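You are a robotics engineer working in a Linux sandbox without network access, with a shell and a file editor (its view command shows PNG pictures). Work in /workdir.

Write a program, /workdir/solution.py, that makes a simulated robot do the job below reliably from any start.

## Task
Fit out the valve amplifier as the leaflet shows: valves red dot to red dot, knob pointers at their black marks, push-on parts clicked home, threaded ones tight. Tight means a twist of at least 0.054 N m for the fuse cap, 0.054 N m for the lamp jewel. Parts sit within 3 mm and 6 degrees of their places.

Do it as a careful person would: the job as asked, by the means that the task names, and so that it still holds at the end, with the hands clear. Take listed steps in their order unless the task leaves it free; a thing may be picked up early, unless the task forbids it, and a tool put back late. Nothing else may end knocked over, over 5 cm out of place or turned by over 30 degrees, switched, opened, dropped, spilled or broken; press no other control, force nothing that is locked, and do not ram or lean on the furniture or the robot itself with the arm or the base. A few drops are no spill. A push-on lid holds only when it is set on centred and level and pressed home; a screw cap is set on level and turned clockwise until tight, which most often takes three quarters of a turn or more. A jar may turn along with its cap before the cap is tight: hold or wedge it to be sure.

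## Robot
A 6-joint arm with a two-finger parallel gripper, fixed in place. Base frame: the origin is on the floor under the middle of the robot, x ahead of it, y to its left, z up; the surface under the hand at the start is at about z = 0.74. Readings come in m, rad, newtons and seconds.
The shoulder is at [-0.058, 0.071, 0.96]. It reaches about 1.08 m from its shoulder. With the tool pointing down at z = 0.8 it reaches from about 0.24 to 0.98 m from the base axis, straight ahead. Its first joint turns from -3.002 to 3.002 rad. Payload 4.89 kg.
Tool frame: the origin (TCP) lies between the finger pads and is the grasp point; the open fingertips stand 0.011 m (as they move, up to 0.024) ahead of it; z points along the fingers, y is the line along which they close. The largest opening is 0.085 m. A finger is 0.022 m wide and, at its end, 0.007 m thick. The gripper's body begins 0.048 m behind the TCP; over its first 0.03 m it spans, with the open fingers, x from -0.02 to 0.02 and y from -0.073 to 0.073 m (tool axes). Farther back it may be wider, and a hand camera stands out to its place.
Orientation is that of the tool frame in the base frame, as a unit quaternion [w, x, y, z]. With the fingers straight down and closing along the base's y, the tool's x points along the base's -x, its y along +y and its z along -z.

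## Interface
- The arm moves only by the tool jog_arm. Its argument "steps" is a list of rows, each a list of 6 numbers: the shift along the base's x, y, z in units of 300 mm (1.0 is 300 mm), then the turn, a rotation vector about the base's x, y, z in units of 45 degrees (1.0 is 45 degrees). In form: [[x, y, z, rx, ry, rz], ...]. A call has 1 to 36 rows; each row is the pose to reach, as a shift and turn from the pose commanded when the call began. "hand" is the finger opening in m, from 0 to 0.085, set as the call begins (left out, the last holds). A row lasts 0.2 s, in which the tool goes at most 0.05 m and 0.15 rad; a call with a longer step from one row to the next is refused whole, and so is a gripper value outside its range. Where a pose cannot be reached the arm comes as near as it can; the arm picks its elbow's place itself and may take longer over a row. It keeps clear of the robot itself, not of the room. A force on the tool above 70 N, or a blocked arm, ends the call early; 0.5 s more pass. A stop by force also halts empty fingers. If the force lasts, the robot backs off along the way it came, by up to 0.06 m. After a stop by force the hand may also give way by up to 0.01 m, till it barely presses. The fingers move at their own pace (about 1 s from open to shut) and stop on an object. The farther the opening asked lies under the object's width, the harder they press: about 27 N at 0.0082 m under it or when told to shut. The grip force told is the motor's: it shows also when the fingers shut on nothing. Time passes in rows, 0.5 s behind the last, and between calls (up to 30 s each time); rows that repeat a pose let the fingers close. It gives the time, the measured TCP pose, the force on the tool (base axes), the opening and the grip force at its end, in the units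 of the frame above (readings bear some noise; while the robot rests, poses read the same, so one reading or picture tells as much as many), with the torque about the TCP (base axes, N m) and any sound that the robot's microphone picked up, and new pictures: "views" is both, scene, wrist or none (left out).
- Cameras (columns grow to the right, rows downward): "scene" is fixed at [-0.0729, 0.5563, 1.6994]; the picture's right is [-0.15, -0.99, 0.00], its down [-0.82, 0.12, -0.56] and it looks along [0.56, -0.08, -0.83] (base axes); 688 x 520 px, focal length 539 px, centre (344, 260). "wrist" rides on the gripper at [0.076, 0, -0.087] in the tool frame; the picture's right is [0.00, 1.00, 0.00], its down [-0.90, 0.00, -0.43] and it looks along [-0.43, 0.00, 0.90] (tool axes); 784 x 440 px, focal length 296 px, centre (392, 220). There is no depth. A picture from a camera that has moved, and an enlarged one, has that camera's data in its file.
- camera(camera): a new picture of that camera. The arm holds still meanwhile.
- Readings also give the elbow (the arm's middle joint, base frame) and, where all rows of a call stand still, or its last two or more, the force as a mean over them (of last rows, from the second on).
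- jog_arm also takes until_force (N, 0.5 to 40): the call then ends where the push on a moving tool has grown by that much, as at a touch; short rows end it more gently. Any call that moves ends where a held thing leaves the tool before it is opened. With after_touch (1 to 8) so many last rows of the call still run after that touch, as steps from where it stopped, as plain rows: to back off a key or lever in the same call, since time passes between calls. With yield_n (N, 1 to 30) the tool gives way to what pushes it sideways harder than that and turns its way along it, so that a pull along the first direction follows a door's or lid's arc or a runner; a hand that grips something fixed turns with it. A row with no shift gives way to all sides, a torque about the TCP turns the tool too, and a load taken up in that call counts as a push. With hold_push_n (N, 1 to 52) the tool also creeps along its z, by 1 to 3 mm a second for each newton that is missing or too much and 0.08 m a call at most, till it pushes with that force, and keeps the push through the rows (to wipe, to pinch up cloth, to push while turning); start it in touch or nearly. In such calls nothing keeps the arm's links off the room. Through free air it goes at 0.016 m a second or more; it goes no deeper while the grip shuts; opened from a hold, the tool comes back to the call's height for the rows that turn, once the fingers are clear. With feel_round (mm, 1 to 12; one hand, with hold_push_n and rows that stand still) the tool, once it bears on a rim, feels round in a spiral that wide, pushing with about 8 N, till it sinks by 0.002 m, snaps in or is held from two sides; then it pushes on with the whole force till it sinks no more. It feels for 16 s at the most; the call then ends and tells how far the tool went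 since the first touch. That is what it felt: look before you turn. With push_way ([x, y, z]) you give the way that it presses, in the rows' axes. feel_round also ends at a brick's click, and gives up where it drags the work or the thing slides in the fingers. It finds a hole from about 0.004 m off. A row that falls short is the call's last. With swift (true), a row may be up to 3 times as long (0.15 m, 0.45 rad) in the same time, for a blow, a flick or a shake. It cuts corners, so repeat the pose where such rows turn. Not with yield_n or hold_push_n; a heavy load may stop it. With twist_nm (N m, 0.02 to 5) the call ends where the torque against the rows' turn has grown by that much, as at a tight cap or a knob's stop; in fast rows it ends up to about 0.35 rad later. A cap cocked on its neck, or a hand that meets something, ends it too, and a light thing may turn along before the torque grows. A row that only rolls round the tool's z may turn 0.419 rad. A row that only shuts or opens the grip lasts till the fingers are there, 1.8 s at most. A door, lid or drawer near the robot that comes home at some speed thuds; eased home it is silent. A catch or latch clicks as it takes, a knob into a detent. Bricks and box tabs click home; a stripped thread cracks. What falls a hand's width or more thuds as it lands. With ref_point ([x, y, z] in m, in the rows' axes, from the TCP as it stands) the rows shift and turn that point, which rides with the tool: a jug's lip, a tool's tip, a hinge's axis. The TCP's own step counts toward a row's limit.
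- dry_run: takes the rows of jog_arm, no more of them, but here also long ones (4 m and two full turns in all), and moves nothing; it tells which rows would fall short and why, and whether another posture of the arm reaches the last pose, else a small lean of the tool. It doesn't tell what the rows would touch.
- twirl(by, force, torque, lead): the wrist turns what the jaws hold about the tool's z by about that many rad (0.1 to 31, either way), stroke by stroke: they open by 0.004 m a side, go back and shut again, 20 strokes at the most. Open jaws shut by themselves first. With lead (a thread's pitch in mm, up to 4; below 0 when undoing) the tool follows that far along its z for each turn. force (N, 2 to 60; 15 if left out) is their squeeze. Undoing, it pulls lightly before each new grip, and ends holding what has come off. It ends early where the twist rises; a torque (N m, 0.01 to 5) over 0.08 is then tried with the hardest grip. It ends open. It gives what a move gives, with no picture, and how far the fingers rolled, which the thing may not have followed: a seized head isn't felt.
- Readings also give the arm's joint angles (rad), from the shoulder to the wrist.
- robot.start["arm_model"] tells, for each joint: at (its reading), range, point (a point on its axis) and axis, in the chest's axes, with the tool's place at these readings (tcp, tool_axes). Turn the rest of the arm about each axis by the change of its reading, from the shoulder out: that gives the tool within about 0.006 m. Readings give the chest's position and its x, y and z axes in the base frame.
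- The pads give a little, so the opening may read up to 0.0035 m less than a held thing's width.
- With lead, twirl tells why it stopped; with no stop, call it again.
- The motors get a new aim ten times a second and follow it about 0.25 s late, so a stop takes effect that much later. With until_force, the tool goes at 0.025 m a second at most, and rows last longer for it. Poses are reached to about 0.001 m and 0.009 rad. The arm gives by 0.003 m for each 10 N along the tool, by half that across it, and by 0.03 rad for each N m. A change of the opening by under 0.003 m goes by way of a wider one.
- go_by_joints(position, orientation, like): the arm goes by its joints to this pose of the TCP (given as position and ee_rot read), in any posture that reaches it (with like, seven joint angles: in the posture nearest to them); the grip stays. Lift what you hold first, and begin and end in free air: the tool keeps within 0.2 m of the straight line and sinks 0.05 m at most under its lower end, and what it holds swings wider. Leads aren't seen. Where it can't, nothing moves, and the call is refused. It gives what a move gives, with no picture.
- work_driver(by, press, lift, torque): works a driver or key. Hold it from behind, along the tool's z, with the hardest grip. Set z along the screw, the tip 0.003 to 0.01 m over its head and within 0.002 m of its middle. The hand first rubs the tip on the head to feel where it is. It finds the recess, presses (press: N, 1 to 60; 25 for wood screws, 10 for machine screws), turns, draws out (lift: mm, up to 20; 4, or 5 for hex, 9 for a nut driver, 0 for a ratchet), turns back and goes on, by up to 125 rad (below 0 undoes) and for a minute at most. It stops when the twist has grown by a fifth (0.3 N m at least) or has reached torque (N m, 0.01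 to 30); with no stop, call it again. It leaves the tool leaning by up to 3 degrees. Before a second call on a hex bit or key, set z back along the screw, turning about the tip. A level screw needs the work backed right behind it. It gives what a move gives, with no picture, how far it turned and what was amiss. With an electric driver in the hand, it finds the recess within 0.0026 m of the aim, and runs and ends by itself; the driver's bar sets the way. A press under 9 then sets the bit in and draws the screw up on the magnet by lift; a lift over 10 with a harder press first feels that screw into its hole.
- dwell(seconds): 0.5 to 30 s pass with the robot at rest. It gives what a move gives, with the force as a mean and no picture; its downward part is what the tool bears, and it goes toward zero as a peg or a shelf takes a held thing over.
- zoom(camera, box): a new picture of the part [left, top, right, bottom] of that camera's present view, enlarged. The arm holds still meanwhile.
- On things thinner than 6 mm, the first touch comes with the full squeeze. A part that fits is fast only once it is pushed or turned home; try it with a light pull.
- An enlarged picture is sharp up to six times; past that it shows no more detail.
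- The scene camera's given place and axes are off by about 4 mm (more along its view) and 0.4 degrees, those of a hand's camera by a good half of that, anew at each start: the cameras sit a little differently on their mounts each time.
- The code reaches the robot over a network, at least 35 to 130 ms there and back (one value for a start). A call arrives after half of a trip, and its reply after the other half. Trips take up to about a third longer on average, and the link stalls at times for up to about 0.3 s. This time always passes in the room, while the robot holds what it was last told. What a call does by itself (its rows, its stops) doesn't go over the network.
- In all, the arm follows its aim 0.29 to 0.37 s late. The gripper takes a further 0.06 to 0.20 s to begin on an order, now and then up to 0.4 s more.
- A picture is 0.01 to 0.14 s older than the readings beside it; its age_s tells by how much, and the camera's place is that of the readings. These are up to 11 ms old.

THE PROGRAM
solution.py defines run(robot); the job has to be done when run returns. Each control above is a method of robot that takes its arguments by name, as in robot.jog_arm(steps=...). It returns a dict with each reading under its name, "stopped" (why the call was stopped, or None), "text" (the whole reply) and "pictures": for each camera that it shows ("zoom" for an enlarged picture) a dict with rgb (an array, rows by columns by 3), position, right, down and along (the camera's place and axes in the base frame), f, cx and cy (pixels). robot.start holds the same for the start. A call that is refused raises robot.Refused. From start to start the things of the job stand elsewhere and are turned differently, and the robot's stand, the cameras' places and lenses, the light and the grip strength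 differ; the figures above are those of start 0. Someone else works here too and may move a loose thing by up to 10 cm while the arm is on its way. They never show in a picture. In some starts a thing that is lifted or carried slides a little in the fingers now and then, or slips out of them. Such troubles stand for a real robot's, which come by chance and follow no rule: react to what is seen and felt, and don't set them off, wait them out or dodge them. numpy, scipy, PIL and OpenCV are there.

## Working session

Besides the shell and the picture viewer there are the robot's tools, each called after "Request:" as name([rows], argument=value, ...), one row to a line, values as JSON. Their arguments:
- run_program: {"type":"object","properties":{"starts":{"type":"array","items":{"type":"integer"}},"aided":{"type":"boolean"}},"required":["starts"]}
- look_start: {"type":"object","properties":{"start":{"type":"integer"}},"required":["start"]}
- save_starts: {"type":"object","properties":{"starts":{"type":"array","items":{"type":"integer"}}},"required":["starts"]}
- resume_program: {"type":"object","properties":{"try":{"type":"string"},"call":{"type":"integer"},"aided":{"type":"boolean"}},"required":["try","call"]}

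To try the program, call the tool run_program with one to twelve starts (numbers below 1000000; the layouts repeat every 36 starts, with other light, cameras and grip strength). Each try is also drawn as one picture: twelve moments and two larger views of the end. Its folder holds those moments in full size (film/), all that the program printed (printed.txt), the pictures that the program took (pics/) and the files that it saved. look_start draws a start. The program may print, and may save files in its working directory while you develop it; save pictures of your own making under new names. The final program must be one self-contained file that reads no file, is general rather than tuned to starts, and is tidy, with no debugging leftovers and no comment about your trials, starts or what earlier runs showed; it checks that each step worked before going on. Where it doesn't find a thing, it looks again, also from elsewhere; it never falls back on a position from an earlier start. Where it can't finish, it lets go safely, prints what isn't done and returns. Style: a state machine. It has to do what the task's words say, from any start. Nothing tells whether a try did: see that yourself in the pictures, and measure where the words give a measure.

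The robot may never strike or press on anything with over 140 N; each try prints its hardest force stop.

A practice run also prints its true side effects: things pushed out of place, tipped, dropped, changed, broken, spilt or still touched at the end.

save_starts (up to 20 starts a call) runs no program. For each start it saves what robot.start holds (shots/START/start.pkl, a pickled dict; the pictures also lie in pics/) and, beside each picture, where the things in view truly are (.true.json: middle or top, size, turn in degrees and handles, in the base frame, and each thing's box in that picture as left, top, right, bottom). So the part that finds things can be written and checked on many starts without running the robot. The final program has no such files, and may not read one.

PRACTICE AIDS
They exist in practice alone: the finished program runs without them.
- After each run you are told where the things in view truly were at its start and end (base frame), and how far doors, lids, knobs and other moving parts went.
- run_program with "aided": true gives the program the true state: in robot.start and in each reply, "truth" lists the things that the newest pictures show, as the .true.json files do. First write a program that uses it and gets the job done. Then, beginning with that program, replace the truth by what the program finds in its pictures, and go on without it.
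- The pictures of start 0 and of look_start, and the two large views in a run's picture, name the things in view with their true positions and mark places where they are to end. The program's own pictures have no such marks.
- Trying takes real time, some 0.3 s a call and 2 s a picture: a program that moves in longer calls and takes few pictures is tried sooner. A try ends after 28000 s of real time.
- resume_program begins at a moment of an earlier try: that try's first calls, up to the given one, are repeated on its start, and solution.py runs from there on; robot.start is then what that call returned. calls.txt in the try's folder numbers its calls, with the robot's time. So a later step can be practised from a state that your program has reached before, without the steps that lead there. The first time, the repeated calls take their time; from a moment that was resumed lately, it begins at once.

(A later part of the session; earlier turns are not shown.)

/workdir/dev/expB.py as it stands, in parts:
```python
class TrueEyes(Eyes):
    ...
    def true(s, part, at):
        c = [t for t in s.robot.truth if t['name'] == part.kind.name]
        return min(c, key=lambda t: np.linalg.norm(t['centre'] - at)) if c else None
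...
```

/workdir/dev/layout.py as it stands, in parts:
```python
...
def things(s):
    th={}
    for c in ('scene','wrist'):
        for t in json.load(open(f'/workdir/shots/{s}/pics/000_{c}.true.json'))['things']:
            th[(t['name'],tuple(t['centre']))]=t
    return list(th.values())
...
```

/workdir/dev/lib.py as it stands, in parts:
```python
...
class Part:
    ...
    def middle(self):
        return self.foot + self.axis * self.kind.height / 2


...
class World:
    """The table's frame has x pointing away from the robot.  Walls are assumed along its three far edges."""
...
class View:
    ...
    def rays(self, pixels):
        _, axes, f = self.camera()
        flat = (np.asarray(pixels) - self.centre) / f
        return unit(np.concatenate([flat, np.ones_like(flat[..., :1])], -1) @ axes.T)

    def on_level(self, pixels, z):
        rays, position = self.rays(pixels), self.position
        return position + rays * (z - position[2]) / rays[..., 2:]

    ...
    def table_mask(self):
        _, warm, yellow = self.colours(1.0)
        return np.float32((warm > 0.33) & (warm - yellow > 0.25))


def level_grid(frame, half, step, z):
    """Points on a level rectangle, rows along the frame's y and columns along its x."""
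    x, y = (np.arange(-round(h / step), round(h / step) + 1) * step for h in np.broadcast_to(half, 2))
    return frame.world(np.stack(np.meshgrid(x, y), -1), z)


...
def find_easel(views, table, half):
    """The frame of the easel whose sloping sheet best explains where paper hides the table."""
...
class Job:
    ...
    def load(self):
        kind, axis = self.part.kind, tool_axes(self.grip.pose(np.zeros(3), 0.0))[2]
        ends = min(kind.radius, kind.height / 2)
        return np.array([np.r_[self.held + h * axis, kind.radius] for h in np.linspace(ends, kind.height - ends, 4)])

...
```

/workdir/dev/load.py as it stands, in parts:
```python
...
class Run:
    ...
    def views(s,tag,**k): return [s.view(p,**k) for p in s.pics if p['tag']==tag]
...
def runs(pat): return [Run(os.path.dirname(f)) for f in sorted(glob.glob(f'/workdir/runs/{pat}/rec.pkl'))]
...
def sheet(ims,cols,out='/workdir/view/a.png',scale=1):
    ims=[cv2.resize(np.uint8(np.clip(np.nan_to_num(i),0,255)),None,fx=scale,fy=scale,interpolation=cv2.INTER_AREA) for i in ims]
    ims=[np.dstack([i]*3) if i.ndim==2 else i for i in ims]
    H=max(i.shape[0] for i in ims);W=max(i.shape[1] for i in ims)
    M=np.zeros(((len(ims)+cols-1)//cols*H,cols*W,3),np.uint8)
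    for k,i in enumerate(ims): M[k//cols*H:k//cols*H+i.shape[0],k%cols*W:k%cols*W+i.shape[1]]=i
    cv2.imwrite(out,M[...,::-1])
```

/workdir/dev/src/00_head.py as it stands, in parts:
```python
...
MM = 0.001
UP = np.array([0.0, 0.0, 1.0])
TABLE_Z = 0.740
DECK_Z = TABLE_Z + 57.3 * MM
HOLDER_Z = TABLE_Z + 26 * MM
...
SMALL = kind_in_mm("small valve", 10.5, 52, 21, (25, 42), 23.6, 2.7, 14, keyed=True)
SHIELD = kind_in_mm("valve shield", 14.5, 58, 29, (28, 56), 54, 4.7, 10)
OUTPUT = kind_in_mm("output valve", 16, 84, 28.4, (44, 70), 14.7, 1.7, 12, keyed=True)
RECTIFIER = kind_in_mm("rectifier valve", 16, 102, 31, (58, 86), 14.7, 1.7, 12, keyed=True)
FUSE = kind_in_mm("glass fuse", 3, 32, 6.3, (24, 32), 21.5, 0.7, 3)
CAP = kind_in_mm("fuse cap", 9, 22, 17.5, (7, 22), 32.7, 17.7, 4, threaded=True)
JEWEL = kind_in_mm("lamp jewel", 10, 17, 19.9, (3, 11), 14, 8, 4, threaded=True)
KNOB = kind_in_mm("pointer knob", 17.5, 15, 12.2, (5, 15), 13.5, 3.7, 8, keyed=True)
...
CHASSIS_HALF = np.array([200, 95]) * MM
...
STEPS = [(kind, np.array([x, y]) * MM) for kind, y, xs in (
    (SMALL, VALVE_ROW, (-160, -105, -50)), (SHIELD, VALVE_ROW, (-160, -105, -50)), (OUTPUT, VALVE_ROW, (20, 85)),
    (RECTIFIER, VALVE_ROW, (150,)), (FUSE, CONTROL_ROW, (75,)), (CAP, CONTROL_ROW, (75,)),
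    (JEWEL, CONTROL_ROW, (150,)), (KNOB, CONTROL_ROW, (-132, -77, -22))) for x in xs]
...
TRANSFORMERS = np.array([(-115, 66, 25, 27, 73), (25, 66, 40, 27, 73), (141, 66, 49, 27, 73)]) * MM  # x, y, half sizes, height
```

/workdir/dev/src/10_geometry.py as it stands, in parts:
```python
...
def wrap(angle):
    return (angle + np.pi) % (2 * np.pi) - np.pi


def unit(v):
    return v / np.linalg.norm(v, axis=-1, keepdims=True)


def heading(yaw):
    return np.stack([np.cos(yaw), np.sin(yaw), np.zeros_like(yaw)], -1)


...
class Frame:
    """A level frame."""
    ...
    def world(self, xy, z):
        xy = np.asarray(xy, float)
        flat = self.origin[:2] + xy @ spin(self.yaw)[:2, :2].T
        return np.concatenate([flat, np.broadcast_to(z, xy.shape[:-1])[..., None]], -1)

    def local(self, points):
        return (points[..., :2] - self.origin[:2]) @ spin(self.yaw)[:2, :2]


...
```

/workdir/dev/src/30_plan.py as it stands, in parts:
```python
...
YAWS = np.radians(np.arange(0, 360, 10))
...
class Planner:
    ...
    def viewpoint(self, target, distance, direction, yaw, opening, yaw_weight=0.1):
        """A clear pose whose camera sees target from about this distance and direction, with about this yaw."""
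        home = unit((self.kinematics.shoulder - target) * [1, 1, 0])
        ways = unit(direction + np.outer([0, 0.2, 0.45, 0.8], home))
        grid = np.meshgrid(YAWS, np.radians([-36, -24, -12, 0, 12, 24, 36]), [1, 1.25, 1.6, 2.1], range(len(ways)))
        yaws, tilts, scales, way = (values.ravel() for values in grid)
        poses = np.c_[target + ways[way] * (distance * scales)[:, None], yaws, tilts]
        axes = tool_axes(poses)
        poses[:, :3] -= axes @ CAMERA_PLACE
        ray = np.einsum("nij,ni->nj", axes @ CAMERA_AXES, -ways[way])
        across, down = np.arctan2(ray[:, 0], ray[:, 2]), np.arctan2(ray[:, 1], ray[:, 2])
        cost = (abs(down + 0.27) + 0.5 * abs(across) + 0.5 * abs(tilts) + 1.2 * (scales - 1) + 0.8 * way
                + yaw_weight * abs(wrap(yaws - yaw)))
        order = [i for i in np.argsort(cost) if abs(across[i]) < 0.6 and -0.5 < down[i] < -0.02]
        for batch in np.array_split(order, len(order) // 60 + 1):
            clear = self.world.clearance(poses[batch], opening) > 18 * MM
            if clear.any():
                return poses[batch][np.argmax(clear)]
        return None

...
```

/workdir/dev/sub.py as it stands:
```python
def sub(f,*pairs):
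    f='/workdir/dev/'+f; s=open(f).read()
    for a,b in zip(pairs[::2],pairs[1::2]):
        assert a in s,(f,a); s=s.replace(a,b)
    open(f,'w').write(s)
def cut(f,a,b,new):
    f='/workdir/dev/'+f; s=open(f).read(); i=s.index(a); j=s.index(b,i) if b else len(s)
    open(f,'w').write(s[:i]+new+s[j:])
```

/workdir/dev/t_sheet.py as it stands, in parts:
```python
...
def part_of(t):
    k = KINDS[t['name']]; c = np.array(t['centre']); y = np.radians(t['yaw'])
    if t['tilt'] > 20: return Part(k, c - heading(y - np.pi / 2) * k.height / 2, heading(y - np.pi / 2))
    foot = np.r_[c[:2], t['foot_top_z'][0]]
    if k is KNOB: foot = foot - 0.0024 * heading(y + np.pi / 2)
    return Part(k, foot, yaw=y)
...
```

View /workdir/view/a.png

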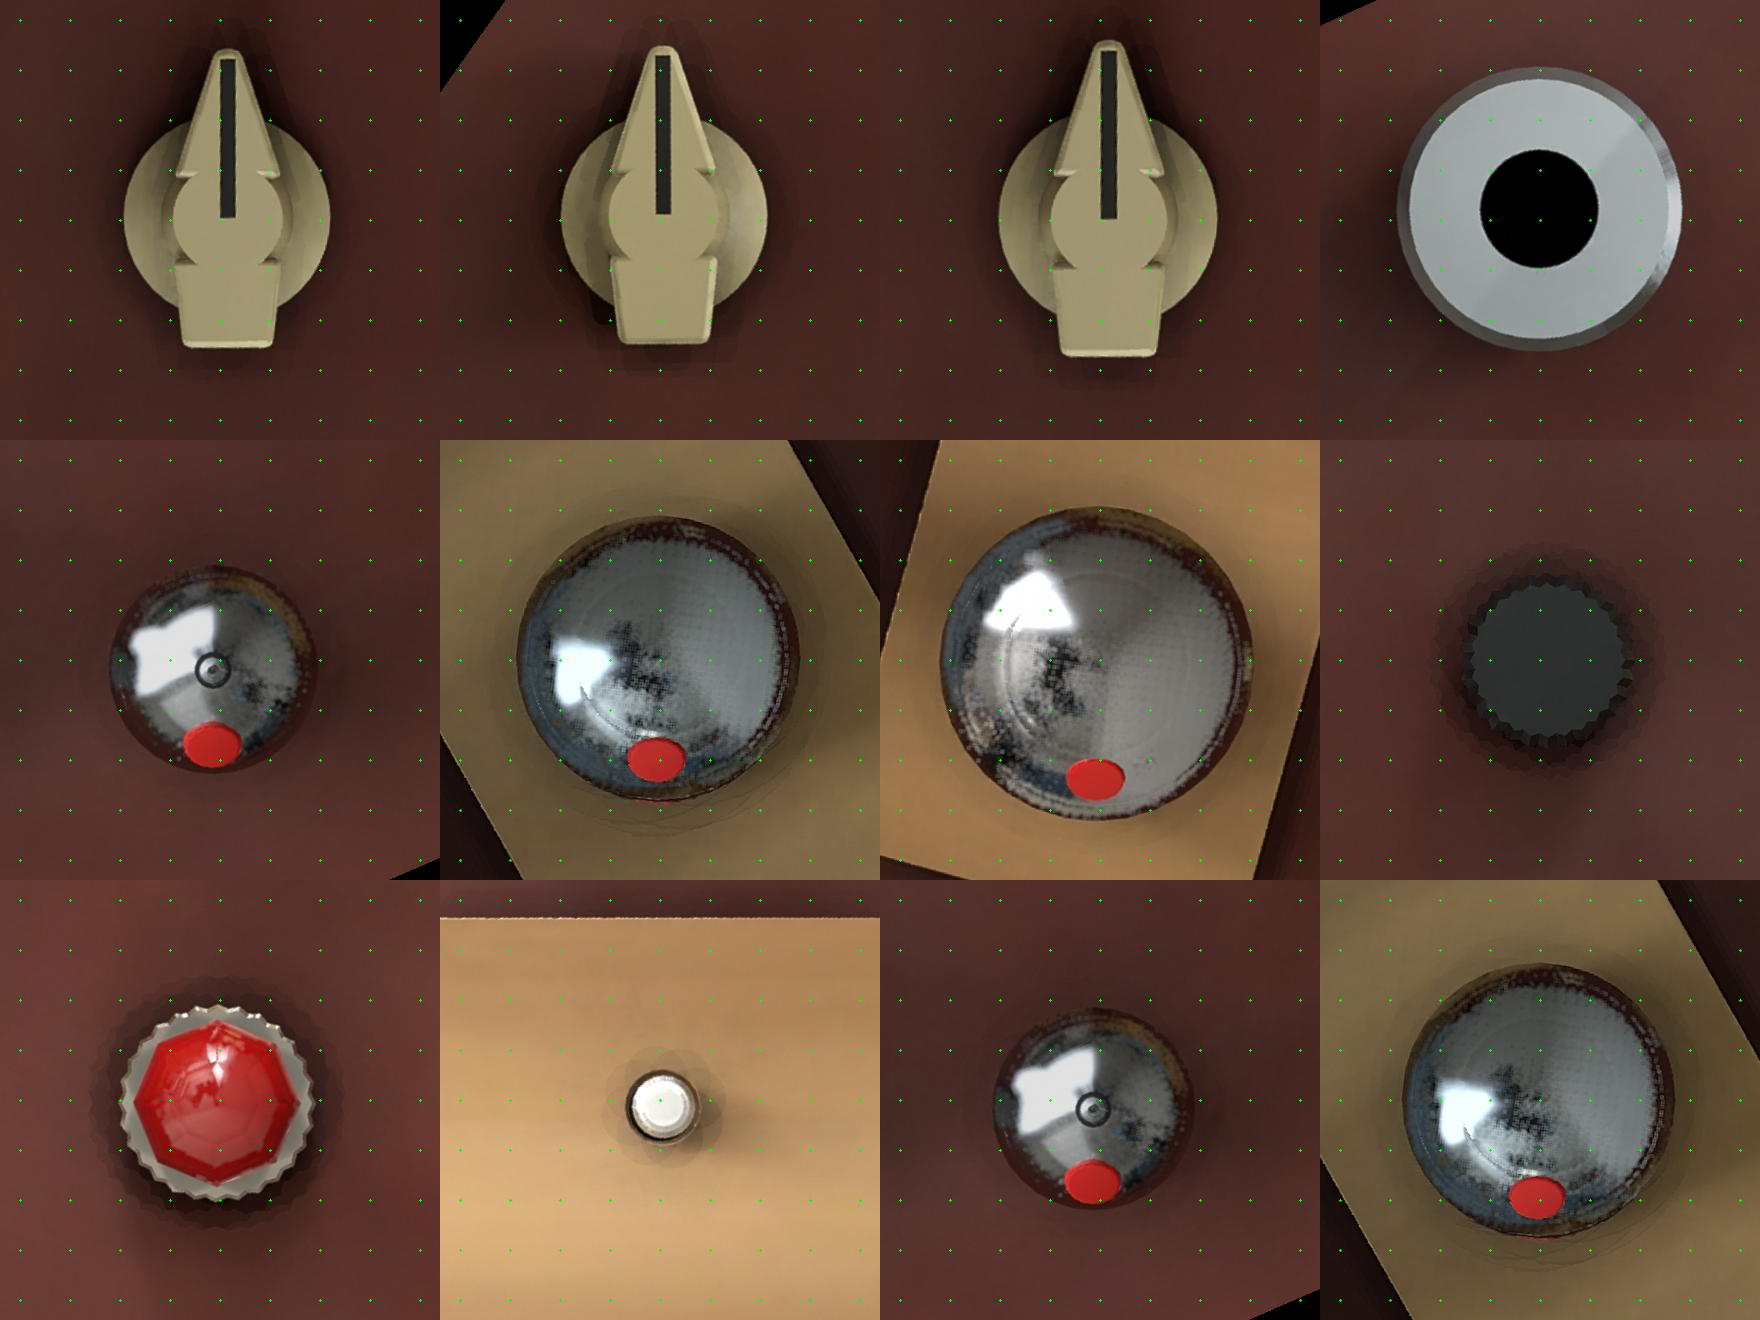

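```bash
cd /workdir/dev; cat > src/55_find.py <<'EOF'


# ---------------------------------------------------------------------------------------------------------------------
# Finding the loose things: each guess of a thing's place is scored by the colours that its surface would cover.

UNSEEN, GROUND, TAN, BROWN, RED, WHITE, GREY, BLACK = range(8)
GLASS, CHROME, DARK, BARE = (WHITE, GREY), (WHITE, GREY, BLACK, RED), (GREY, BLACK), ()
PROFILES = {  # colours, and the (radius, height) in mm of the line that sweeps out that piece of surface
    SMALL: [(GLASS, [(10.5, 7), (10.5, 44)]), (CHROME, [(10, 44), (8.5, 48.5), (5, 51), (0, 52)])],
    OUTPUT: [(DARK, [(16, 13), (16, 37)]), (GLASS, [(14.2, 38), (14.2, 72)]),
             (CHROME, [(13.7, 72), (12, 78), (7, 82.4), (0, 84)])],
    RECTIFIER: [((BROWN,), [(16, 13), (16, 38)]), (GLASS, [(15.6, 38), (15.6, 90)]),
                (CHROME, [(15, 90), (13, 96), (8, 100.3), (0, 102)])],
    SHIELD: [(GLASS, [(14.3, 58), (12, 58)]), ((WHITE,), [(12, 58), (6, 58)]), (DARK, [(6, 58), (0, 58)]),
             (BARE, [(22, 58), (18, 58)])],
    FUSE: [(GLASS, [(3, 26), (3, 32), (0, 32)]), (BARE, [(9, 22.5), (7, 22.5)])],
    CAP: [((GREY,), [(8, 22), (0, 22)]), (BARE, [(15, 22), (12, 22)])],
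    JEWEL: [(GLASS, [(9.6, 11), (8, 11)]), ((RED,), [(7.5, 12), (4, 16), (0, 17)]), (BARE, [(15, 11), (12, 11)])],
    KNOB: [((TAN,), [(11, 3), (6, 5), (6, 15), (0, 15)])]}
VALVES = SMALL, OUTPUT, RECTIFIER
SUNK = {SMALL: 13 * MM, OUTPUT: 20 * MM, RECTIFIER: 20 * MM, FUSE: 22 * MM}  # how deep a part stands in a holder


def colour_names(view):
    light, warm, yellow = view.colours(0.7)
    cloth = view.table_mask() > 0
    shade = light / np.median(light[cloth] if cloth.sum() > 500 else light / 2)
    return np.uint8(np.select(
        [shade < 0.42, (warm > 0.72) & (shade > 0.9), (warm > 0.33) & (yellow < 0.45 * warm),
         (warm > 0.36) & (yellow < warm), yellow > 0.18 + 0.2 * np.maximum(warm, 0), warm > 0.25, shade > 1.5],
        [BLACK, RED, GROUND, BROWN, TAN, GROUND, WHITE], GREY))


def votes(colours):
    """What each colour says for a piece of surface that should show one of these colours."""
    table = np.full(8, -0.3)
    table[[GROUND, TAN]] = -1
    if colours is BARE:
        table = np.where(np.isin(range(8), (GROUND, TAN, BLACK)), 0.0, -1.0)
    table[list(colours)], table[UNSEEN] = 1, 0
    return table


@dataclass
class Skin:
    """Samples of a thing's surface in its own frame: points, normals as long as their areas in mm², and votes."""
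    points: np.ndarray
    normals: np.ndarray
    votes: np.ndarray

    @classmethod
    def of_part(cls, kind, sunk=0.0):
        samples = []
        for colours, line in PROFILES[kind]:
            for a, b in zip(np.array(line[:-1], float), np.array(line[1:], float)):
                rings = int(np.ceil(np.linalg.norm(b - a) / min(5, kind.radius / 3 / MM)))
                dr, dz = (b - a) / rings
                for ring in range(rings):
                    radius, z = a + (b - a) * (ring + 0.5) / rings
                    for out in heading(np.pi / 6 * (np.arange(12) + ring / 2)) if z * MM > sunk else ():
                        samples.append(((radius * out + z * UP) * MM, (dz * out - dr * UP) * radius * np.pi / 6,
                                        votes(colours)))
        return cls(*map(np.array, zip(*samples)))

    @classmethod
    def of_holder(cls):
        half = np.r_[World.HOLDER_HALF, (HOLDER_Z - TABLE_Z) / 2] / MM
        samples, ticks = [], [np.linspace(-h, h, 2 * n + 1)[1::2] for h, n in zip(half, (47, 14, 5))]
        for axis, sign in ((0, 1), (0, -1), (1, 1), (1, -1), (2, 1)):
            face = np.stack(np.meshgrid(*ticks[:axis], [sign * half[axis]], *ticks[axis + 1:]), -1).reshape(-1, 3)
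            normal = np.eye(3)[axis] * sign * 4 * np.prod(half) / half[axis] / len(face)
            samples += [((point + half[2] * UP) * MM, normal, votes((TAN, BROWN))) for point in face]
        return cls(*map(np.array, zip(*samples)))


def stance(yaws, lying):
    """Rotation matrices of things that stand with these yaws, or lie with their tops toward these headings."""
    ahead = heading(yaws)
    left, up = np.cross(UP, ahead), np.broadcast_to(UP, ahead.shape)
    return np.stack([left, up, ahead] if lying else [ahead, left, up], -1)


class Evidence:
    """The colour names of several views, with all that is already accounted for struck out."""

    def __init__(self, views, world):
        self.views, self.world = views, world
        self.names = [colour_names(view) for view in views]
        signs = np.array([(-1, -1), (1, -1), (1, 1), (-1, 1)])
        for view, names in zip(views, self.names):
            pixels = np.stack(np.indices(names.shape)[::-1], -1) + 0.5
            beyond = np.any(abs(world.table.local(view.on_level(pixels, TABLE_Z))) > world.table_half - 4 * MM, -1)
            names[beyond & (names != GROUND) | (view.rays(pixels)[..., 2] > -0.3)] = UNSEEN
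        self.strike([world.chassis.world(signs * (CHASSIS_HALF + 2 * MM), z) for z in (TABLE_Z, DECK_Z)])
        for x, y, half_x, half_y, height in TRANSFORMERS:
            self.strike([world.chassis.world((x, y) + signs * (half_x, half_y), z) for z in (DECK_Z, DECK_Z + height)])
        half = World.EASEL_HALF + 12 * MM
        self.strike([world.easel.world(signs * half, TABLE_Z),
                     world.easel.world(signs * half * (0.3, 1) + (0.6 * half[0], 0), TABLE_Z + World.EASEL_HEIGHT)])
        for part in world.parts:
            self.strike_part(part)

    def strike(self, corners, was=range(8), becomes=UNSEEN):
        for view, names in zip(self.views, self.names):
            outline = np.int32(np.clip(view.pixels(np.vstack(corners)), -9000, 9000))
            inside = cv2.fillConvexPoly(np.zeros_like(names), cv2.convexHull(outline), 1) > 0
            names[inside & np.isin(names, was)] = becomes

    def strike_part(self, part):
        side = unit(np.cross(part.axis, [1, 1, 1]))
        angles = np.arange(16)[:, None] * np.pi / 8
        ring = (part.kind.radius + 2 * MM) * (np.cos(angles) * side + np.sin(angles) * np.cross(part.axis, side))
        self.strike([part.foot + ring, part.foot + ring + part.axis * part.kind.height], range(TAN, 8))

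    def look_up(self, index, points, image):
        columns, rows = np.moveaxis(np.int32(np.clip(self.views[index].pixels(points), -1, 9000) + 1) - 1, -1, 0)
        inside = (columns >= 0) & (columns < image.shape[1]) & (rows >= 0) & (rows < image.shape[0])
        return np.where(inside, image[rows * inside, columns * inside], UNSEEN)

    def filled(self, points):
        """Whether something shows near these points in the views that see them."""
        shown = empty = np.zeros(len(points), int)
        for index, names in enumerate(self.names):
            near = cv2.dilate(np.uint8((names > GROUND) & (names < BLACK)), np.ones((9, 9))) * TAN
            found = self.look_up(index, points, np.where(near, near, np.minimum(names, GROUND)))
            shown, empty = shown + (found == TAN), empty + (found == GROUND)
        return shown > 2 * empty

    def scores(self, skin, feet, axes):
        """The votes for each guess, summed by area over all views, and the area that was there to vote."""
        total, area = np.zeros((2, len(feet)))
        for index, view in enumerate(self.views):
            at = view.pixels(feet)
            near = np.flatnonzero(np.all((at > -150) & (at < np.add(view.rgb.shape[1::-1], 150)), 1))
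            names = self.look_up(index, feet[near, None] + skin.points @ axes[near].transpose(0, 2, 1), self.names[index])
            toward = np.einsum("nij,ni->nj", axes[near], unit(view.position - feet[near] - skin.points.mean(0)[2] * UP))
            weights = np.maximum(toward @ skin.normals.T, 0) * (names != UNSEEN)
            total[near] += np.sum(weights * skin.votes[np.arange(len(skin.votes)), names], 1)
            area[near] += weights @ (skin.votes.max(1) > 0)
        return total, area

    def polish(self, skin, foot, yaw, lying, turning):
        """The best guess near the given one: its score, area, foot and yaw."""
        moves = np.stack(np.meshgrid([0, -1, 1], [0, -1, 1], [0, -1, 1] if turning else [0]), -1).reshape(-1, 3)
        pivot = skin.points.mean(0)[2] if lying else 0
        for step in (4, 4, 4, 2, 2, 1, 1, 0.5):
            yaws = yaw + moves[:, 2] * step * 0.02
            feet = foot + moves * (step * MM, step * MM, 0) + pivot * (heading(yaw) - heading(yaws))
            total, area = self.scores(skin, feet, stance(yaws, lying))
            best = np.argmax(total)
            foot, yaw = feet[best], yaws[best]
        return total[best], area[best], foot, yaw

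    def holders(self):
        """The frames of the wooden holders.  Their wood then counts as ground."""
        points = level_grid(self.world.table, self.world.table_half, 2 * MM, HOLDER_Z)
        names = np.array([self.look_up(index, points, names) for index, names in enumerate(self.names)])
        wood = np.uint8(np.sum(names == TAN, 0) > np.sum(names == GROUND, 0))
        wood = cv2.morphologyEx(wood, cv2.MORPH_CLOSE, np.ones((3, 3)))
        spots = points[::3, ::3][cv2.blur(np.float32(wood), (25, 25))[::3, ::3] > 0.35]
        skin, holders = Skin.of_holder(), []
        sparse = Skin(skin.points[::23], skin.normals[::23], skin.votes[::23])
        feet, yaws = np.repeat(spots * (1, 1, 0) + TABLE_Z * UP, 18, 0), np.tile(YAWS[:18], len(spots))
        while len(feet) and len(holders) < 4:
            best = np.argmax(self.scores(sparse, feet, stance(yaws, False))[0])
            total, area, foot, yaw = self.polish(skin, feet[best], yaws[best], False, True)
            if total < max(2500, 0.35 * area):
                break
            holders.append(Frame(foot, yaw))
            corners = np.array([(-1, -1), (1, -1), (1, 1), (-1, 1)]) * (World.HOLDER_HALF + 4 * MM)
            self.strike([holders[-1].world(corners, z) for z in (TABLE_Z, HOLDER_Z)], (TAN, BROWN), GROUND)
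        return holders

    def guesses(self, kind, spots):
        """(skin, feet, yaws, lying) for each way in which a part of this kind may rest at these spots of the table."""
        clear = np.ones(len(spots), bool)
        for holder in self.world.holders:
            clear &= np.any(abs(holder.local(spots)) > World.HOLDER_HALF, 1)
            if kind in SUNK:
                line = level_grid(holder, (85 * MM, 2 * MM), 1 * MM, HOLDER_Z - SUNK[kind]).reshape(-1, 3)
                line = line[self.filled(line + (kind.height - 2 * MM) * UP)]
                yield Skin.of_part(kind, SUNK[kind]), line, np.zeros(len(line)), False
        spots, skin = spots[clear], Skin.of_part(kind)
        feet = spots[self.filled(spots + (kind.height - 2 * MM) * UP)]
        yield skin, feet, np.zeros(len(feet)), False
        if kind in VALVES:
            middles = spots[::2] + kind.radius * UP
            middles = middles[self.filled(middles + kind.radius * UP) & self.filled(middles)]
            yaws = np.tile(YAWS[::2], len(middles))
            feet = np.repeat(middles, len(YAWS[::2]), 0) - 0.6 * kind.height * heading(yaws)
            likely = self.filled(feet + 0.4 * kind.height * heading(yaws)) & self.filled(feet + 0.8 * kind.height * heading(yaws))
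            yield skin, feet[likely], yaws[likely], True

    def parts(self, wanted, spots):
        """Parts of the wanted kinds (listed once for each that is missing), the most evident first."""
        pool, wanted, found = [], list(wanted), []
        for kind in set(wanted):
            for skin, feet, yaws, lying in self.guesses(kind, spots):
                total, area = self.scores(skin, feet, stance(yaws, lying))
                while len(total) and total.max() > 0:
                    best = np.argmax(total)
                    if total[best] > 0.25 * area[best]:
                        pool.append((kind, skin, lying, *self.polish(skin, feet[best], yaws[best], lying, lying)[2:]))
                    total[np.linalg.norm(feet - feet[best], axis=1) < kind.radius + 0.2 * kind.height * lying + 3 * MM] = 0
        while pool:
            total, area = np.array([self.scores(skin, foot[None], stance(np.array([yaw]), lying))
                                    for _, skin, lying, foot, yaw in pool])[..., 0].T
            least = np.array([0.4 * np.pi * (min(kind.radius, 11 * MM) / MM) ** 2 for kind, *_ in pool])
            good = (total > 0.4 * area) & (total > least)
            if not good.any():
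                break
            kind, _, lying, foot, yaw = pool[np.argmax(total * good)]
            found.append(Part(kind, foot, heading(yaw) if lying else UP))
            found[-1].dbg = (total[np.argmax(total * good)], area[np.argmax(total * good)])
            self.strike_part(found[-1])
            wanted.remove(kind)
            pool = [guess for guess, ok in zip(pool, good) if ok and guess[0] in wanted]
        return found
EOF
cat > t_find.py <<'EOF'
from t_sheet import *
import time
def world_of(r):
    w=World(None); w.table,w.table_half,w.chassis=r.table,r.half,r.chassis
    w.easel=find_easel(r.views('overview')[:3],r.table,r.half); return w
if __name__=='__main__':
  for r in runs(sys.argv[1]):
    w=world_of(r); V=r.views('survey')[:11]; first=[v.rec['n'] for v in V]
    V=[v for v in V if v.rec['n']<first[0]+40]
    t0=time.time(); ev=Evidence(V,w); t1=time.time(); w.holders=ev.holders(); t2=time.time()
    spots=level_grid(w.table,w.table_half,3*MM,TABLE_Z).reshape(-1,3)
    P=ev.parts([k for k,_ in STEPS],spots); t3=time.time()
    th={}
    for p in r.pics:
        if p['n']<=V[-1].rec['n']:
            for t in p['truth']: th[(t['name'],tuple(t['centre']))]=t
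    th=list(th.values()); s=''; bad=''
    for h in w.holders:
        t=min([t for t in th if t['name']=='valve holder'],key=lambda t:np.linalg.norm(t['centre']-h.origin)); s+=f" H{np.linalg.norm((t['centre']-h.origin)[:2])*1000:.0f}/{np.degrees(wrap(2*(np.radians(t['yaw']+90)-h.yaw))/2):.0f}"
    for p in P:
        c=[part_of(t) for t in th if t['name']==p.kind.name]; q=min(c,key=lambda q:np.linalg.norm(q.middle-p.middle)) if c else None
        e=np.linalg.norm(q.middle-p.middle)*1000 if q else 999
        s+=f" {p.kind.name.split()[-1][:2] if p.kind not in VALVES else p.kind.name[:2]}{'' if p.upright else '_'}{e:.0f}:{p.dbg[0]/p.dbg[1]*10:.0f}"
        if e>4 or q.upright!=p.upright: bad+=f' BAD {p.kind.name} {p.middle.round(3)} {np.round(p.dbg)}'
    print(r.path[-3:],len(P),f'{t1-t0:.1f} {t2-t1:.1f} {t3-t2:.1f}',s,bad,flush=True)
EOF
python3 t_find.py '01[234]*'
```

```text
t43 15 2.0 3.7 12.4  H1/0 H2/-0 re_2:9 sm1:9 ou1:6 ou2:6 kn3:10 sh1:9 sh1:9 sm2:9 sm_1:10 sh1:10 kn2:10 kn2:10 ca0:10 je1:8 fu1:9 
t49 13 2.2 3.4 10.7  H1/0 H1/-1 re_0:10 kn1:10 sm469:9 sm466:9 sm0:9 kn2:10 kn1:10 sh2:10 sh1:10 ca2:10 sh1:9 je1:6 fu1:7  BAD small valve [0.449 0.663 0.779] [1017. 1160.] BAD small valve [0.449 0.725 0.779] [1012. 1067.]
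t67 14 2.4 3.4 9.3  H1/-0 H2/-0 re1:6 ou1:7 sm0:9 sm1:9 sh0:9 sm_553:7 kn2:10 kn2:10 sh1:10 sh1:9 kn2:10 je1:4 ca3:10 fu1:7  BAD small valve [ 0.321 -0.787  0.75 ] [1093. 1465.]Traceback (most recent call last):
  File "/workdir/dev/t_find.py", line 19, in <module>
    t=min([t for t in th if t['name']=='valve holder'],key=lambda t:np.linalg.norm(t['centre']-h.origin)); s+=f" H{np.linalg.norm((t['centre']-h.origin)[:2])*1000:.0f}/{np.degrees(wrap(2*(np.radians(t['yaw']+90)-h.yaw))/2):.0f}"
ValueError: min() iterable argument is empty
```

```bash
cd /workdir/dev; cat layout.py; python3 - <<'EOF'
from sub import *
sub('t_find.py',"""    th=list(th.values()); s=''; bad=''""","""    for f in glob.glob(f"/workdir/shots/{int(r.path.split('start')[1])%36}/pics/*.true.json"):
        d=json.load(open(f)); d=d if isinstance(d,list) else d.get('things',d)
        for t in d: th[(t['name'],tuple(t['centre']))]=t
    for p in r.pics:
        for t in p['truth']: th[(t['name'],tuple(t['centre']))]=t
    th=list(th.values()); s=''; bad=''""","""t=min([t for t in th if t['name']=='valve holder'],key""","""t=min([t for t in th if t['name']=='valve holder']+[dict(centre=np.zeros(3),yaw=0)],key""")
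EOF
python3 t_find.py '01[34]*' & python3 t_find.py '012*' > /tmp/o2; wait; cat /tmp/o2
```

```text
import json,pickle,numpy as np,sys
sys.path.insert(0,'/workdir')
from solution import *
TABLES=pickle.load(open('/workdir/dev/tables.pkl','rb'))
KINDS={k.name:k for k in (SMALL,SHIELD,OUTPUT,RECTIFIER,FUSE,CAP,JEWEL,KNOB)}
def things(s):
    th={}
    for c in ('scene','wrist'):
        for t in json.load(open(f'/workdir/shots/{s}/pics/000_{c}.true.json'))['things']:
            th[(t['name'],tuple(t['centre']))]=t
    return list(th.values())
def part_of(t):
    k=KINDS[t['name']]; c=np.array(t['centre']); y=np.radians(t['yaw'])
    if t['tilt']>20: return Part(k,c-heading(y-np.pi/2)*k.height/2,heading(y-np.pi/2))
    foot=np.r_[c[:2],t['foot_top_z'][0]]
    if k is KNOB: foot=foot-0.0024*heading(y+np.pi/2)
    return Part(k,foot,yaw=y)
def world(s):
    st=pickle.load(open(f'/workdir/shots/{s}/start.pkl','rb'))
    w=World(Kinematics(st)); cx,cy,_,_,ang=TABLES[s]
    yaw=np.radians(round(ang/45)*45)
    if heading(yaw)[:2]@[cx-0.06,cy]<0: yaw+=np.pi
    w.table=Frame(np.array([cx,cy,0.74]),yaw); w.table_half=np.array([0.3,0.55])
    w.easel=Frame(w.table.world((0.18,0.27),0.74),yaw)
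    for t in things(s):
        c=np.array(t['centre']); y=np.radians(t['yaw'])
        if t['name']=='amplifier chassis': w.chassis=Frame(c,y)
        elif t['name']=='valve holder': w.holders.append(Frame(c,y+np.pi/2))
        elif t['name']=='leaflet': w.easel=Frame(c,y+np.pi/2)
        else: w.parts.append(part_of(t))
    return w
t46 15 2.6 5.6 14.7  H672/-51 H703/-46 re_4:9 ou0:7 ou2:6 sm1:9 kn0:10 sm1:9 kn2:10 kn2:10 sh0:10 sm0:9 sh1:10 sh2:9 ca0:10 je1:6 fu1:8 
t48 15 2.5 4.9 8.6  H1/-0 H0/0 ou1:7 re1:6 sm1:8 sm1:9 ou2:6 sh1:10 sm0:9 sh0:8 sh2:10 kn2:10 kn2:10 kn2:10 je0:8 ca1:10 fu1:9 
109 14 2.3 6.4 11.6  H5/0 H2/0 re_1:9 ou2:8 ou2:6 sh1:10 sm1:9 sm2:9 kn2:10 kn2:10 sh1:10 sm1:9 sh1:10 kn1:10 ca1:10 fu2:9 
112 14 2.9 5.6 8.5  H1/0 H0/-1 re0:7 ou1:7 sm0:7 sh0:9 kn1:10 ou2:7 sh1:8 kn1:10 sm0:9 sm1:9 kn1:9 sh1:9 ca1:10 fu1:7 
115 15 2.0 4.4 12.5  H3/0 H3/-0 re_3:9 ou1:7 ou2:6 kn3:10 sm3:8 sh1:9 sh3:9 sm1:9 sm_1:10 kn1:10 kn1:10 sh2:10 ca2:10 je3:8 fu2:9 
116 15 2.1 4.6 7.9  H1/-0 H556/-2 sh2:10 ou1:7 ou2:8 sh2:8 sh1:9 sm1:9 kn1:10 sm1:9 kn2:10 sm437:9 kn2:10 re77:5 ca3:10 je1:8 fu1:10  BAD small valve [ 0.763 -0.459  0.779] [625. 660.] BAD rectifier valve [ 0.792 -0.385  0.791] [364. 683.]
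117 15 1.9 4.8 7.4  H1/-0 H20/0 re1:7 sm1:8 ou1:7 sm1:9 ou0:6 kn1:10 kn1:10 sh1:9 kn1:10 sm1:9 sh1:10 sh1:10 ca1:10 je0:6 fu1:10 
121 13 2.1 4.5 8.5  H2/0 H1/-1 re_1:9 sm214:10 kn2:10 sm1:9 sm1:8 sh0:9 kn2:10 kn3:10 sh2:10 sh1:9 ca2:10 je1:6 fu1:7  BAD small valve [0.449 0.725 0.779] [1281. 1309.]
123 15 1.8 4.7 9.7  H1/0 H2/-0 re_1:9 sm0:9 ou1:7 kn1:10 sh0:9 kn1:10 kn3:10 sm0:9 sm1:9 sh1:8 ou3:5 sh1:10 ca1:10 je0:5 fu1:6 
125 14 1.9 3.8 8.8  H2/-0 H1/0 re_0:8 sm1:9 ou0:8 sh1:10 sh1:10 kn2:10 sm0:9 sm307:9 sh1:10 kn1:10 kn3:9 ca0:10 je1:6 fu0:9  BAD small valve [ 0.88  -0.299  0.779] [ 973. 1032.]
130 15 1.9 4.5 6.0  H2/0 H0/-0 ou0:7 ou0:6 re0:5 sh1:9 sm0:9 kn2:10 sh1:10 sm0:9 sm1:9 kn1:10 kn2:10 sh1:10 ca0:10 je1:5 fu1:8 
138 14 1.9 3.8 6.7  H1/1 H1/-0 ou1:7 sm1:9 ou1:8 sh0:10 kn1:10 kn0:10 sm1:9 sm1:9 re1:4 kn1:10 sh0:10 sh2:9 ca0:10 fu0:8 
140 14 1.9 4.0 9.9  H2/1 H1/1 re_1:9 ou2:6 ou2:8 sm1:9 sm2:9 sh2:9 sm1:9 kn1:10 sh2:10 sh2:9 kn2:10 kn2:10 ca2:10 fu1:7 
142 13 2.0 4.3 10.5  H1/1 H465/-1 re_1:8 sh1:9 ou2:6 kn2:10 kn1:10 sm0:10 kn1:10 sm0:9 sm1:8 sh2:8 sh2:9 ca1:10 fu1:7 
t43 15 2.3 5.5 13.4  H1/0 H2/-0 re_2:9 sm1:9 ou0:6 ou2:6 kn3:10 sh1:9 sh0:9 sm2:9 sm_1:10 sh1:10 kn2:10 kn2:10 ca0:10 je1:8 fu1:9 
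t49 13 2.2 5.0 11.2  H1/0 H1/-1 re_0:10 kn1:10 sm469:9 sm466:9 sm0:9 kn2:10 kn1:10 sh2:10 sh1:10 ca2:10 sh1:9 je1:6 fu1:7  BAD small valve [0.449 0.663 0.779] [1017. 1160.] BAD small valve [0.449 0.725 0.779] [1012. 1067.]
t67 14 2.4 5.3 10.1  H1/-0 H2/-0 re1:6 ou1:7 sm0:9 sm1:9 sh0:9 sm_553:7 kn2:10 kn2:10 sh1:10 sh1:9 kn2:10 je1:4 ca3:10 fu1:7  BAD small valve [ 0.321 -0.787  0.75 ] [1093. 1465.]
t69 15 2.4 5.0 10.2  H809/46 H949/33 sm0:8 ou1:6 re1:5 sm0:9 sh1:9 sh0:8 sm1:9 kn2:10 kn1:10 kn3:10 ca1:10 ou1:7 sh1:10 je1:5 fu1:8 
```

```bash
cd /workdir/dev; cat > t_lab.py <<'EOF'
from t_find import *
PAL=np.array([(0,0,90),(90,30,30),(220,180,90),(170,90,20),(255,0,0),(255,255,255),(128,128,128),(0,0,0)],np.uint8)
ims=[]
for spec in sys.argv[1:]:
    pat,x,y=spec.split(','); r=runs('01[2345]_start'+pat)[0]; w=world_of(r); V=r.views('survey')[:10]; ev=Evidence(V,w); w.holders=ev.holders()
    c=np.array([float(x),float(y),0.79]); row=[]
    for v,n in zip(V,ev.names):
        u=v.pixels(c).astype(int)
        if -30<u[0]<814 and -30<u[1]<470 and len(row)<6:
            for im in (v.rgb,PAL[n]): row.append(np.pad(im,((200,200),(200,200),(0,0)))[u[1]+60:u[1]+340,u[0]+60:u[0]+340])
    ims+=row+[np.zeros((5,5,3))]*(6-len(row))
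sheet(ims,6)
EOF
python3 t_lab.py 121,0.449,0.725 125,0.88,-0.299 116,0.763,-0.459 67,0.321,-0.787 142,0.614,-0.06
```

```text
(no output)
```

View /workdir/view/a.png

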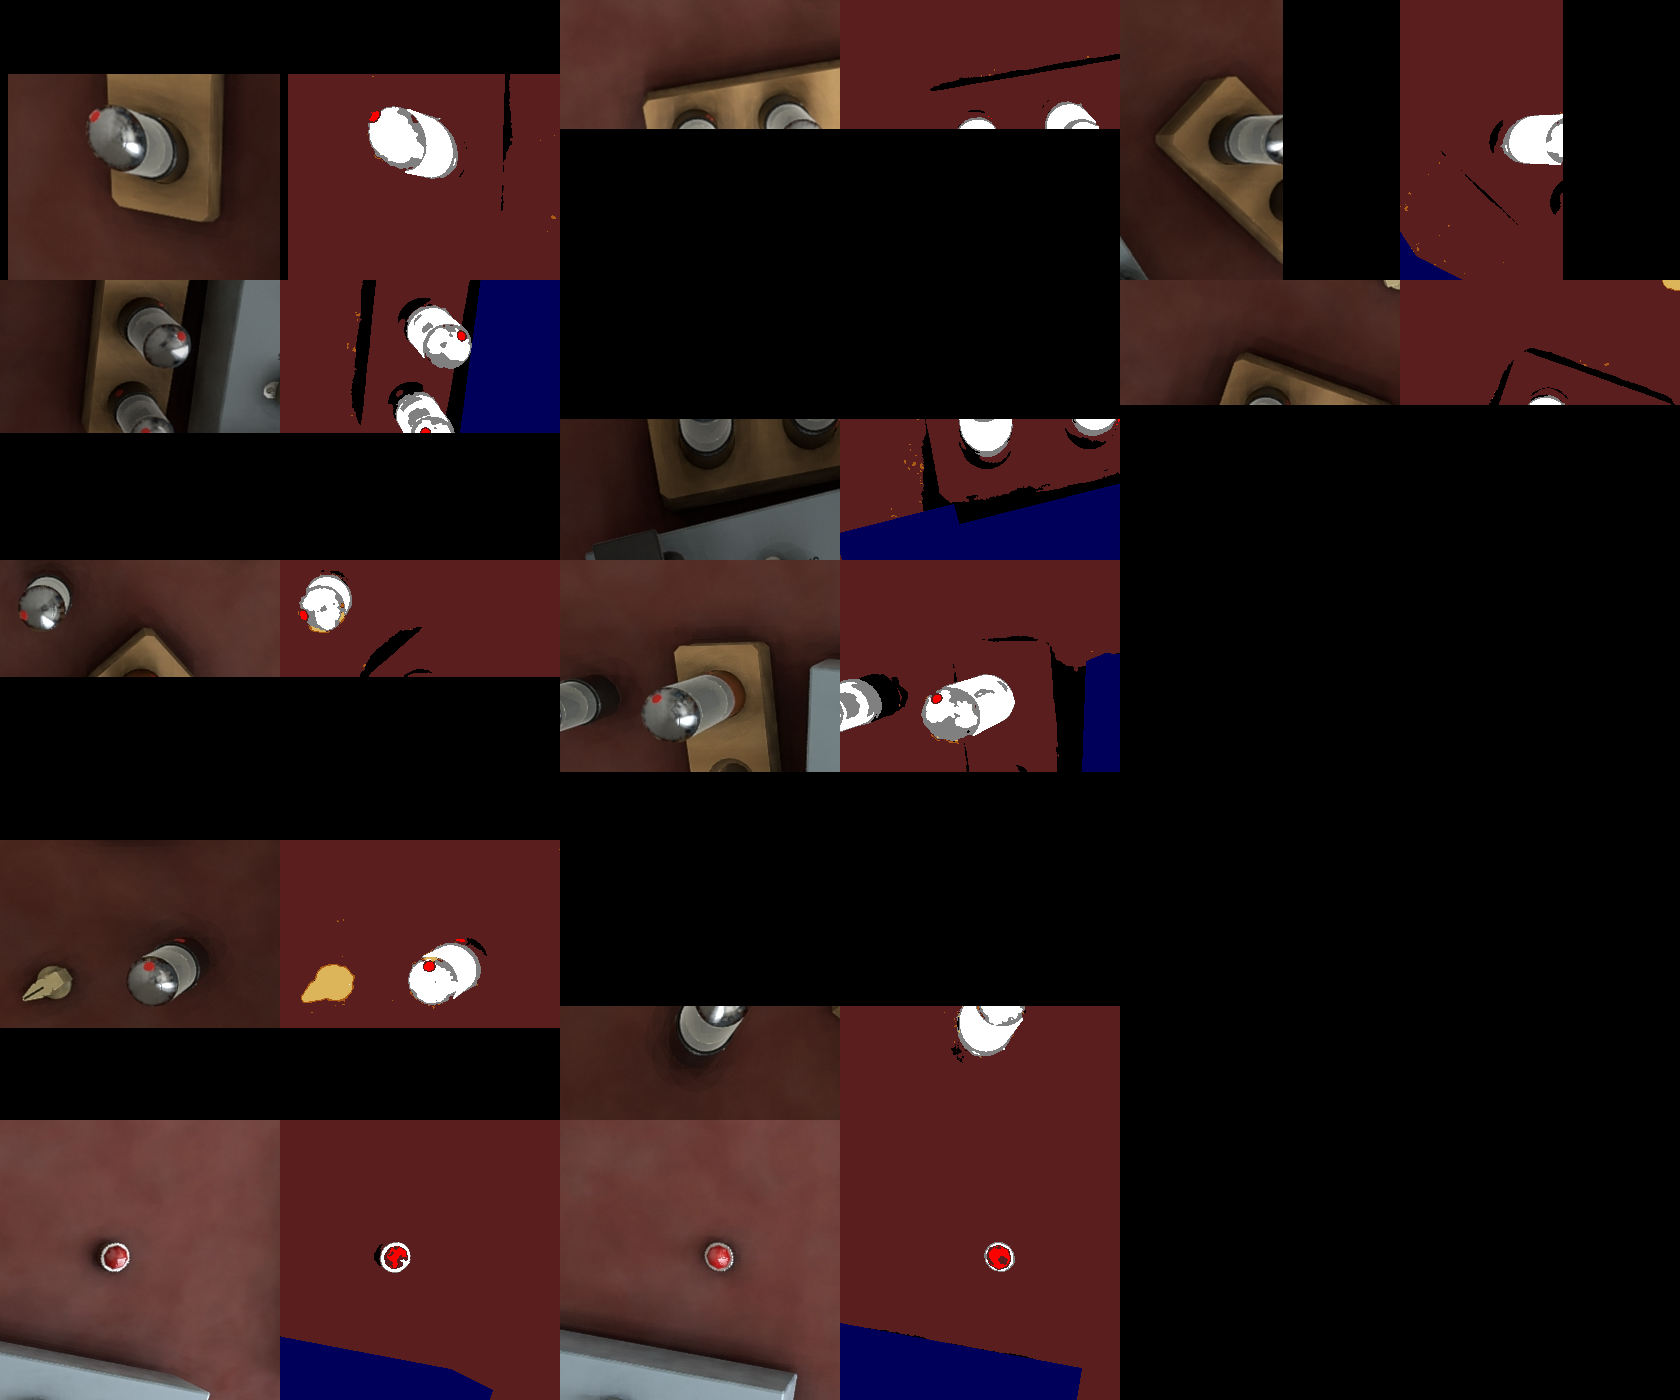

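```bash
cd /workdir/dev; python3 - <<'EOF'
from sub import *
sub('src/55_find.py',
"""    OUTPUT: [(DARK, [(16, 13), (16, 37)]),""","""    OUTPUT: [((BLACK, GROUND), [(16, 13), (16, 37)]),""",
"""[((BROWN,), [(16, 13), (16, 38)]),""","""[((BROWN, GROUND), [(16, 13), (16, 38)]),""",
"""((RED,), [(7.5, 12), (4, 16), (0, 17)]), (BARE, [(15, 11), (12, 11)])],""","""((RED, GROUND), [(7.5, 12), (4, 16), (0, 17)]),
            (BARE, [(15, 11), (12, 11)])],""",
"""    table[list(colours)], table[UNSEEN] = 1, 0
    return table
""","""    table[list(colours)], table[UNSEEN] = 1, 0
    table[GROUND] = min(table[GROUND], 0)
    return table
""",
'''    """What each colour says for a piece of surface that should show one of these colours."""''',
'''    """What each colour says for a surface that should show one of these.  Mirrored ground says nothing."""''',
"""            area[near] += weights @ (skin.votes.max(1) > 0)""","""            area[near] += weights @ (skin.votes[:, GROUND] < 0)""",
"""if total[best] > 0.25 * area[best]:""","""if total[best] > 0.15 * area[best]:""",
"""(TAN, BROWN), GROUND)""","""(TAN,), GROUND)""",
"""votes((TAN, BROWN))""","""votes((TAN,))""")
sub('t_find.py',"V=[v for v in V if v.rec['n']<first[0]+40]","V=[v for v in V if v.rec['n']<first[0]+40]+r.views('calib')","if p['n']<=V[-1].rec['n']:","if p['n']<=first[-1]:")
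EOF
python3 t_find.py '014_start1[0-2]*' & (python3 t_find.py '01[23]*'; python3 t_find.py '014_start1[3-4]*') > /tmp/o2; wait; cat /tmp/o2
```

```text
109 15 3.7 10.5 20.1  H1/0 H2/0 re_2:13 ou2:14 ou2:11 sh1:10 sm1:9 sm2:9 kn2:10 sh1:9 kn2:10 sm1:9 je2:23 ca0:10 sh1:10 kn1:10 fu1:6 
112 15 3.3 7.9 14.8  H0/-0 H1/0 ou1:10 re0:10 ou0:12 kn1:10 sm0:7 kn1:10 sh0:9 sh1:8 sm0:9 sm1:9 kn1:9 sh1:9 ca1:10 je1:21 fu1:8 
115 15 3.5 7.9 23.6  H2/-0 H3/-0 re_3:14 ou0:11 ou1:11 sm_4:9 kn3:10 sm3:8 sh1:9 sm1:9 sh3:9 kn1:10 kn1:10 sh2:10 ca2:10 je3:27 fu2:9 
116 15 3.3 8.8 18.8  H556/-3 H1/-1 ou1:12 re1:10 sh2:10 ou1:14 sm1:9 sh2:8 sh1:9 kn1:10 sm1:9 sm0:9 kn2:10 kn2:10 ca3:10 je1:26 fu1:9 
117 15 4.9 8.4 13.1  H1/0 H13/1 re1:10 ou1:11 sm1:8 sm1:9 ou0:10 sm1:9 kn1:10 kn1:10 sh1:9 kn1:10 sh1:10 sh1:10 je0:21 ca1:10 fu0:5 
121 15 3.6 6.8 18.3  H1/0 H2/0 re_0:14 ou1:13 sh0:9 sm245:7 sm1:9 sh1:10 kn2:10 sh1:10 sm1:8 kn2:10 kn3:10 ca2:10 je1:21 ou_120:6 fu1:7  BAD small valve [0.45  0.661 0.779] [1567. 2181.] BAD output valve [0.447 0.549 0.756] [167. 262.]
123 15 3.4 9.0 19.2  H1/0 H1/-1 re_1:13 ou0:13 ou1:17 sm0:9 sh0:9 kn1:10 kn1:10 kn3:10 sm0:9 sm1:9 sh1:8 je0:19 sh1:10 ca1:10 fu1:6 
125 15 3.9 9.1 18.3  H1/0 H1/-1 re_1:12 ou0:13 ou1:13 sm1:9 sh1:10 sh1:10 kn2:10 sm0:9 ca0:10 sh1:10 kn1:10 sm1:9 kn3:9 je1:23 fu1:9 
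t43 15 3.2 6.9 23.8  H1/1 H2/-0 re_1:13 sm_4:9 ou0:11 sm1:9 sm0:9 ou1:10 kn3:10 sh1:9 sh0:9 sh1:10 kn2:10 kn2:10 ca0:10 je1:27 fu1:9 
t49 14 3.3 7.4 19.3  H1/0 H1/0 re_0:14 ou1:12 sm471:8 sm0:9 kn1:10 sh1:9 sh1:10 sm0:9 sh1:8 kn2:10 kn1:10 ca2:10 je1:23 fu1:7  BAD small valve [0.451 0.662 0.779] [1867. 2486.]
t67 15 4.5 6.0 21.4  H1/-0 H1/-0 ou2:11 re1:10 ou2:10 sm1:9 sm1:9 sh0:9 je1:24 kn2:10 sm1:9 kn2:10 sh1:10 sh1:9 kn2:10 ca3:10 fu1:7 
t69 15 3.4 6.9 16.2  H948/33 H808/46 ou2:10 re0:10 sm0:8 ca1:10 sm0:9 sh1:9 sm0:9 sh0:8 ou1:10 kn2:10 kn1:10 kn3:10 je0:21 sh1:10 fu1:9 
t46 15 3.8 7.2 24.9  H680/-47 H672/-51 ou1:12 re_1:12 ou6:11 sm1:9 kn3:10 sm2:9 je2:23 kn80:9 kn2:10 sm0:9 sh0:10 sh1:10 sh2:9 ca0:10 fu1:8  BAD output valve [ 0.432 -0.63   0.782] [3044. 2891.] BAD pointer knob [ 0.443 -0.656  0.747] [1190. 1344.]
t48 15 4.1 7.0 16.5  H21/-0 H1/-0 ou1:12 re1:10 ou1:11 sm1:8 sm0:9 sm1:9 sh1:10 kn159:9 sh0:8 sh2:10 kn2:10 ca1:10 kn2:10 je0:27 fu0:9  BAD pointer knob [0.616 0.201 0.747] [ 991. 1098.]
130 15 4.0 8.3 11.0  H1/-0 H1/0 ou1:10 re0:10 ou1:11 sh1:9 sm1:9 kn2:10 sh1:10 sm0:9 sm1:9 kn1:10 kn2:10 je1:21 sh1:10 ca0:10 fu2:7 
138 15 3.6 9.0 12.8  H1/0 H1/-0 ou1:12 re0:11 ou0:10 sm1:9 sh0:10 kn1:10 kn0:10 sm1:9 sm1:9 ca1:10 kn1:10 sh0:10 sh2:9 je0:19 fu1:8 
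140 15 3.6 6.3 20.8  H2/1 H0/-0 re_1:14 ou1:11 ou1:11 sm1:9 sm1:9 sh2:9 sh2:9 je1:22 sm1:9 kn1:10 sh2:10 kn2:10 kn2:10 ca2:10 fu1:7 
142 15 4.0 5.4 22.4  H1/1 H464/-1 re_2:14 ou0:10 sh1:9 kn2:10 kn1:10 ou1:11 sm0:10 kn1:10 sm0:9 sm1:8 sh2:8 sh2:9 je1:19 ca1:10 fu0:6 
```

```bash
cd /workdir/dev; sed -i "s/V=r.views('survey')\[:10\];/V=r.views('survey')[:10]+r.views('calib');/" t_lab.py; python3 t_lab.py 121,0.45,0.661 46,0.443,-0.656 48,0.616,0.201 117,0,0; python3 - <<'EOF'
from t_sheet import *
for s in('48','117'):
    r=runs('01?_start'+s)[0]; print(s,[(t['centre'],t['yaw']) for t in r.things() if 'holder' in t['name']])
EOF
```

```text
48 [([0.301, 0.661, 0.753], -47.0), ([0.682, 0.259, 0.753], -45.0)]
117 [([0.813, 0.18, 0.753], -48.0), ([0.473, 0.609, 0.753], -45.0)]
```

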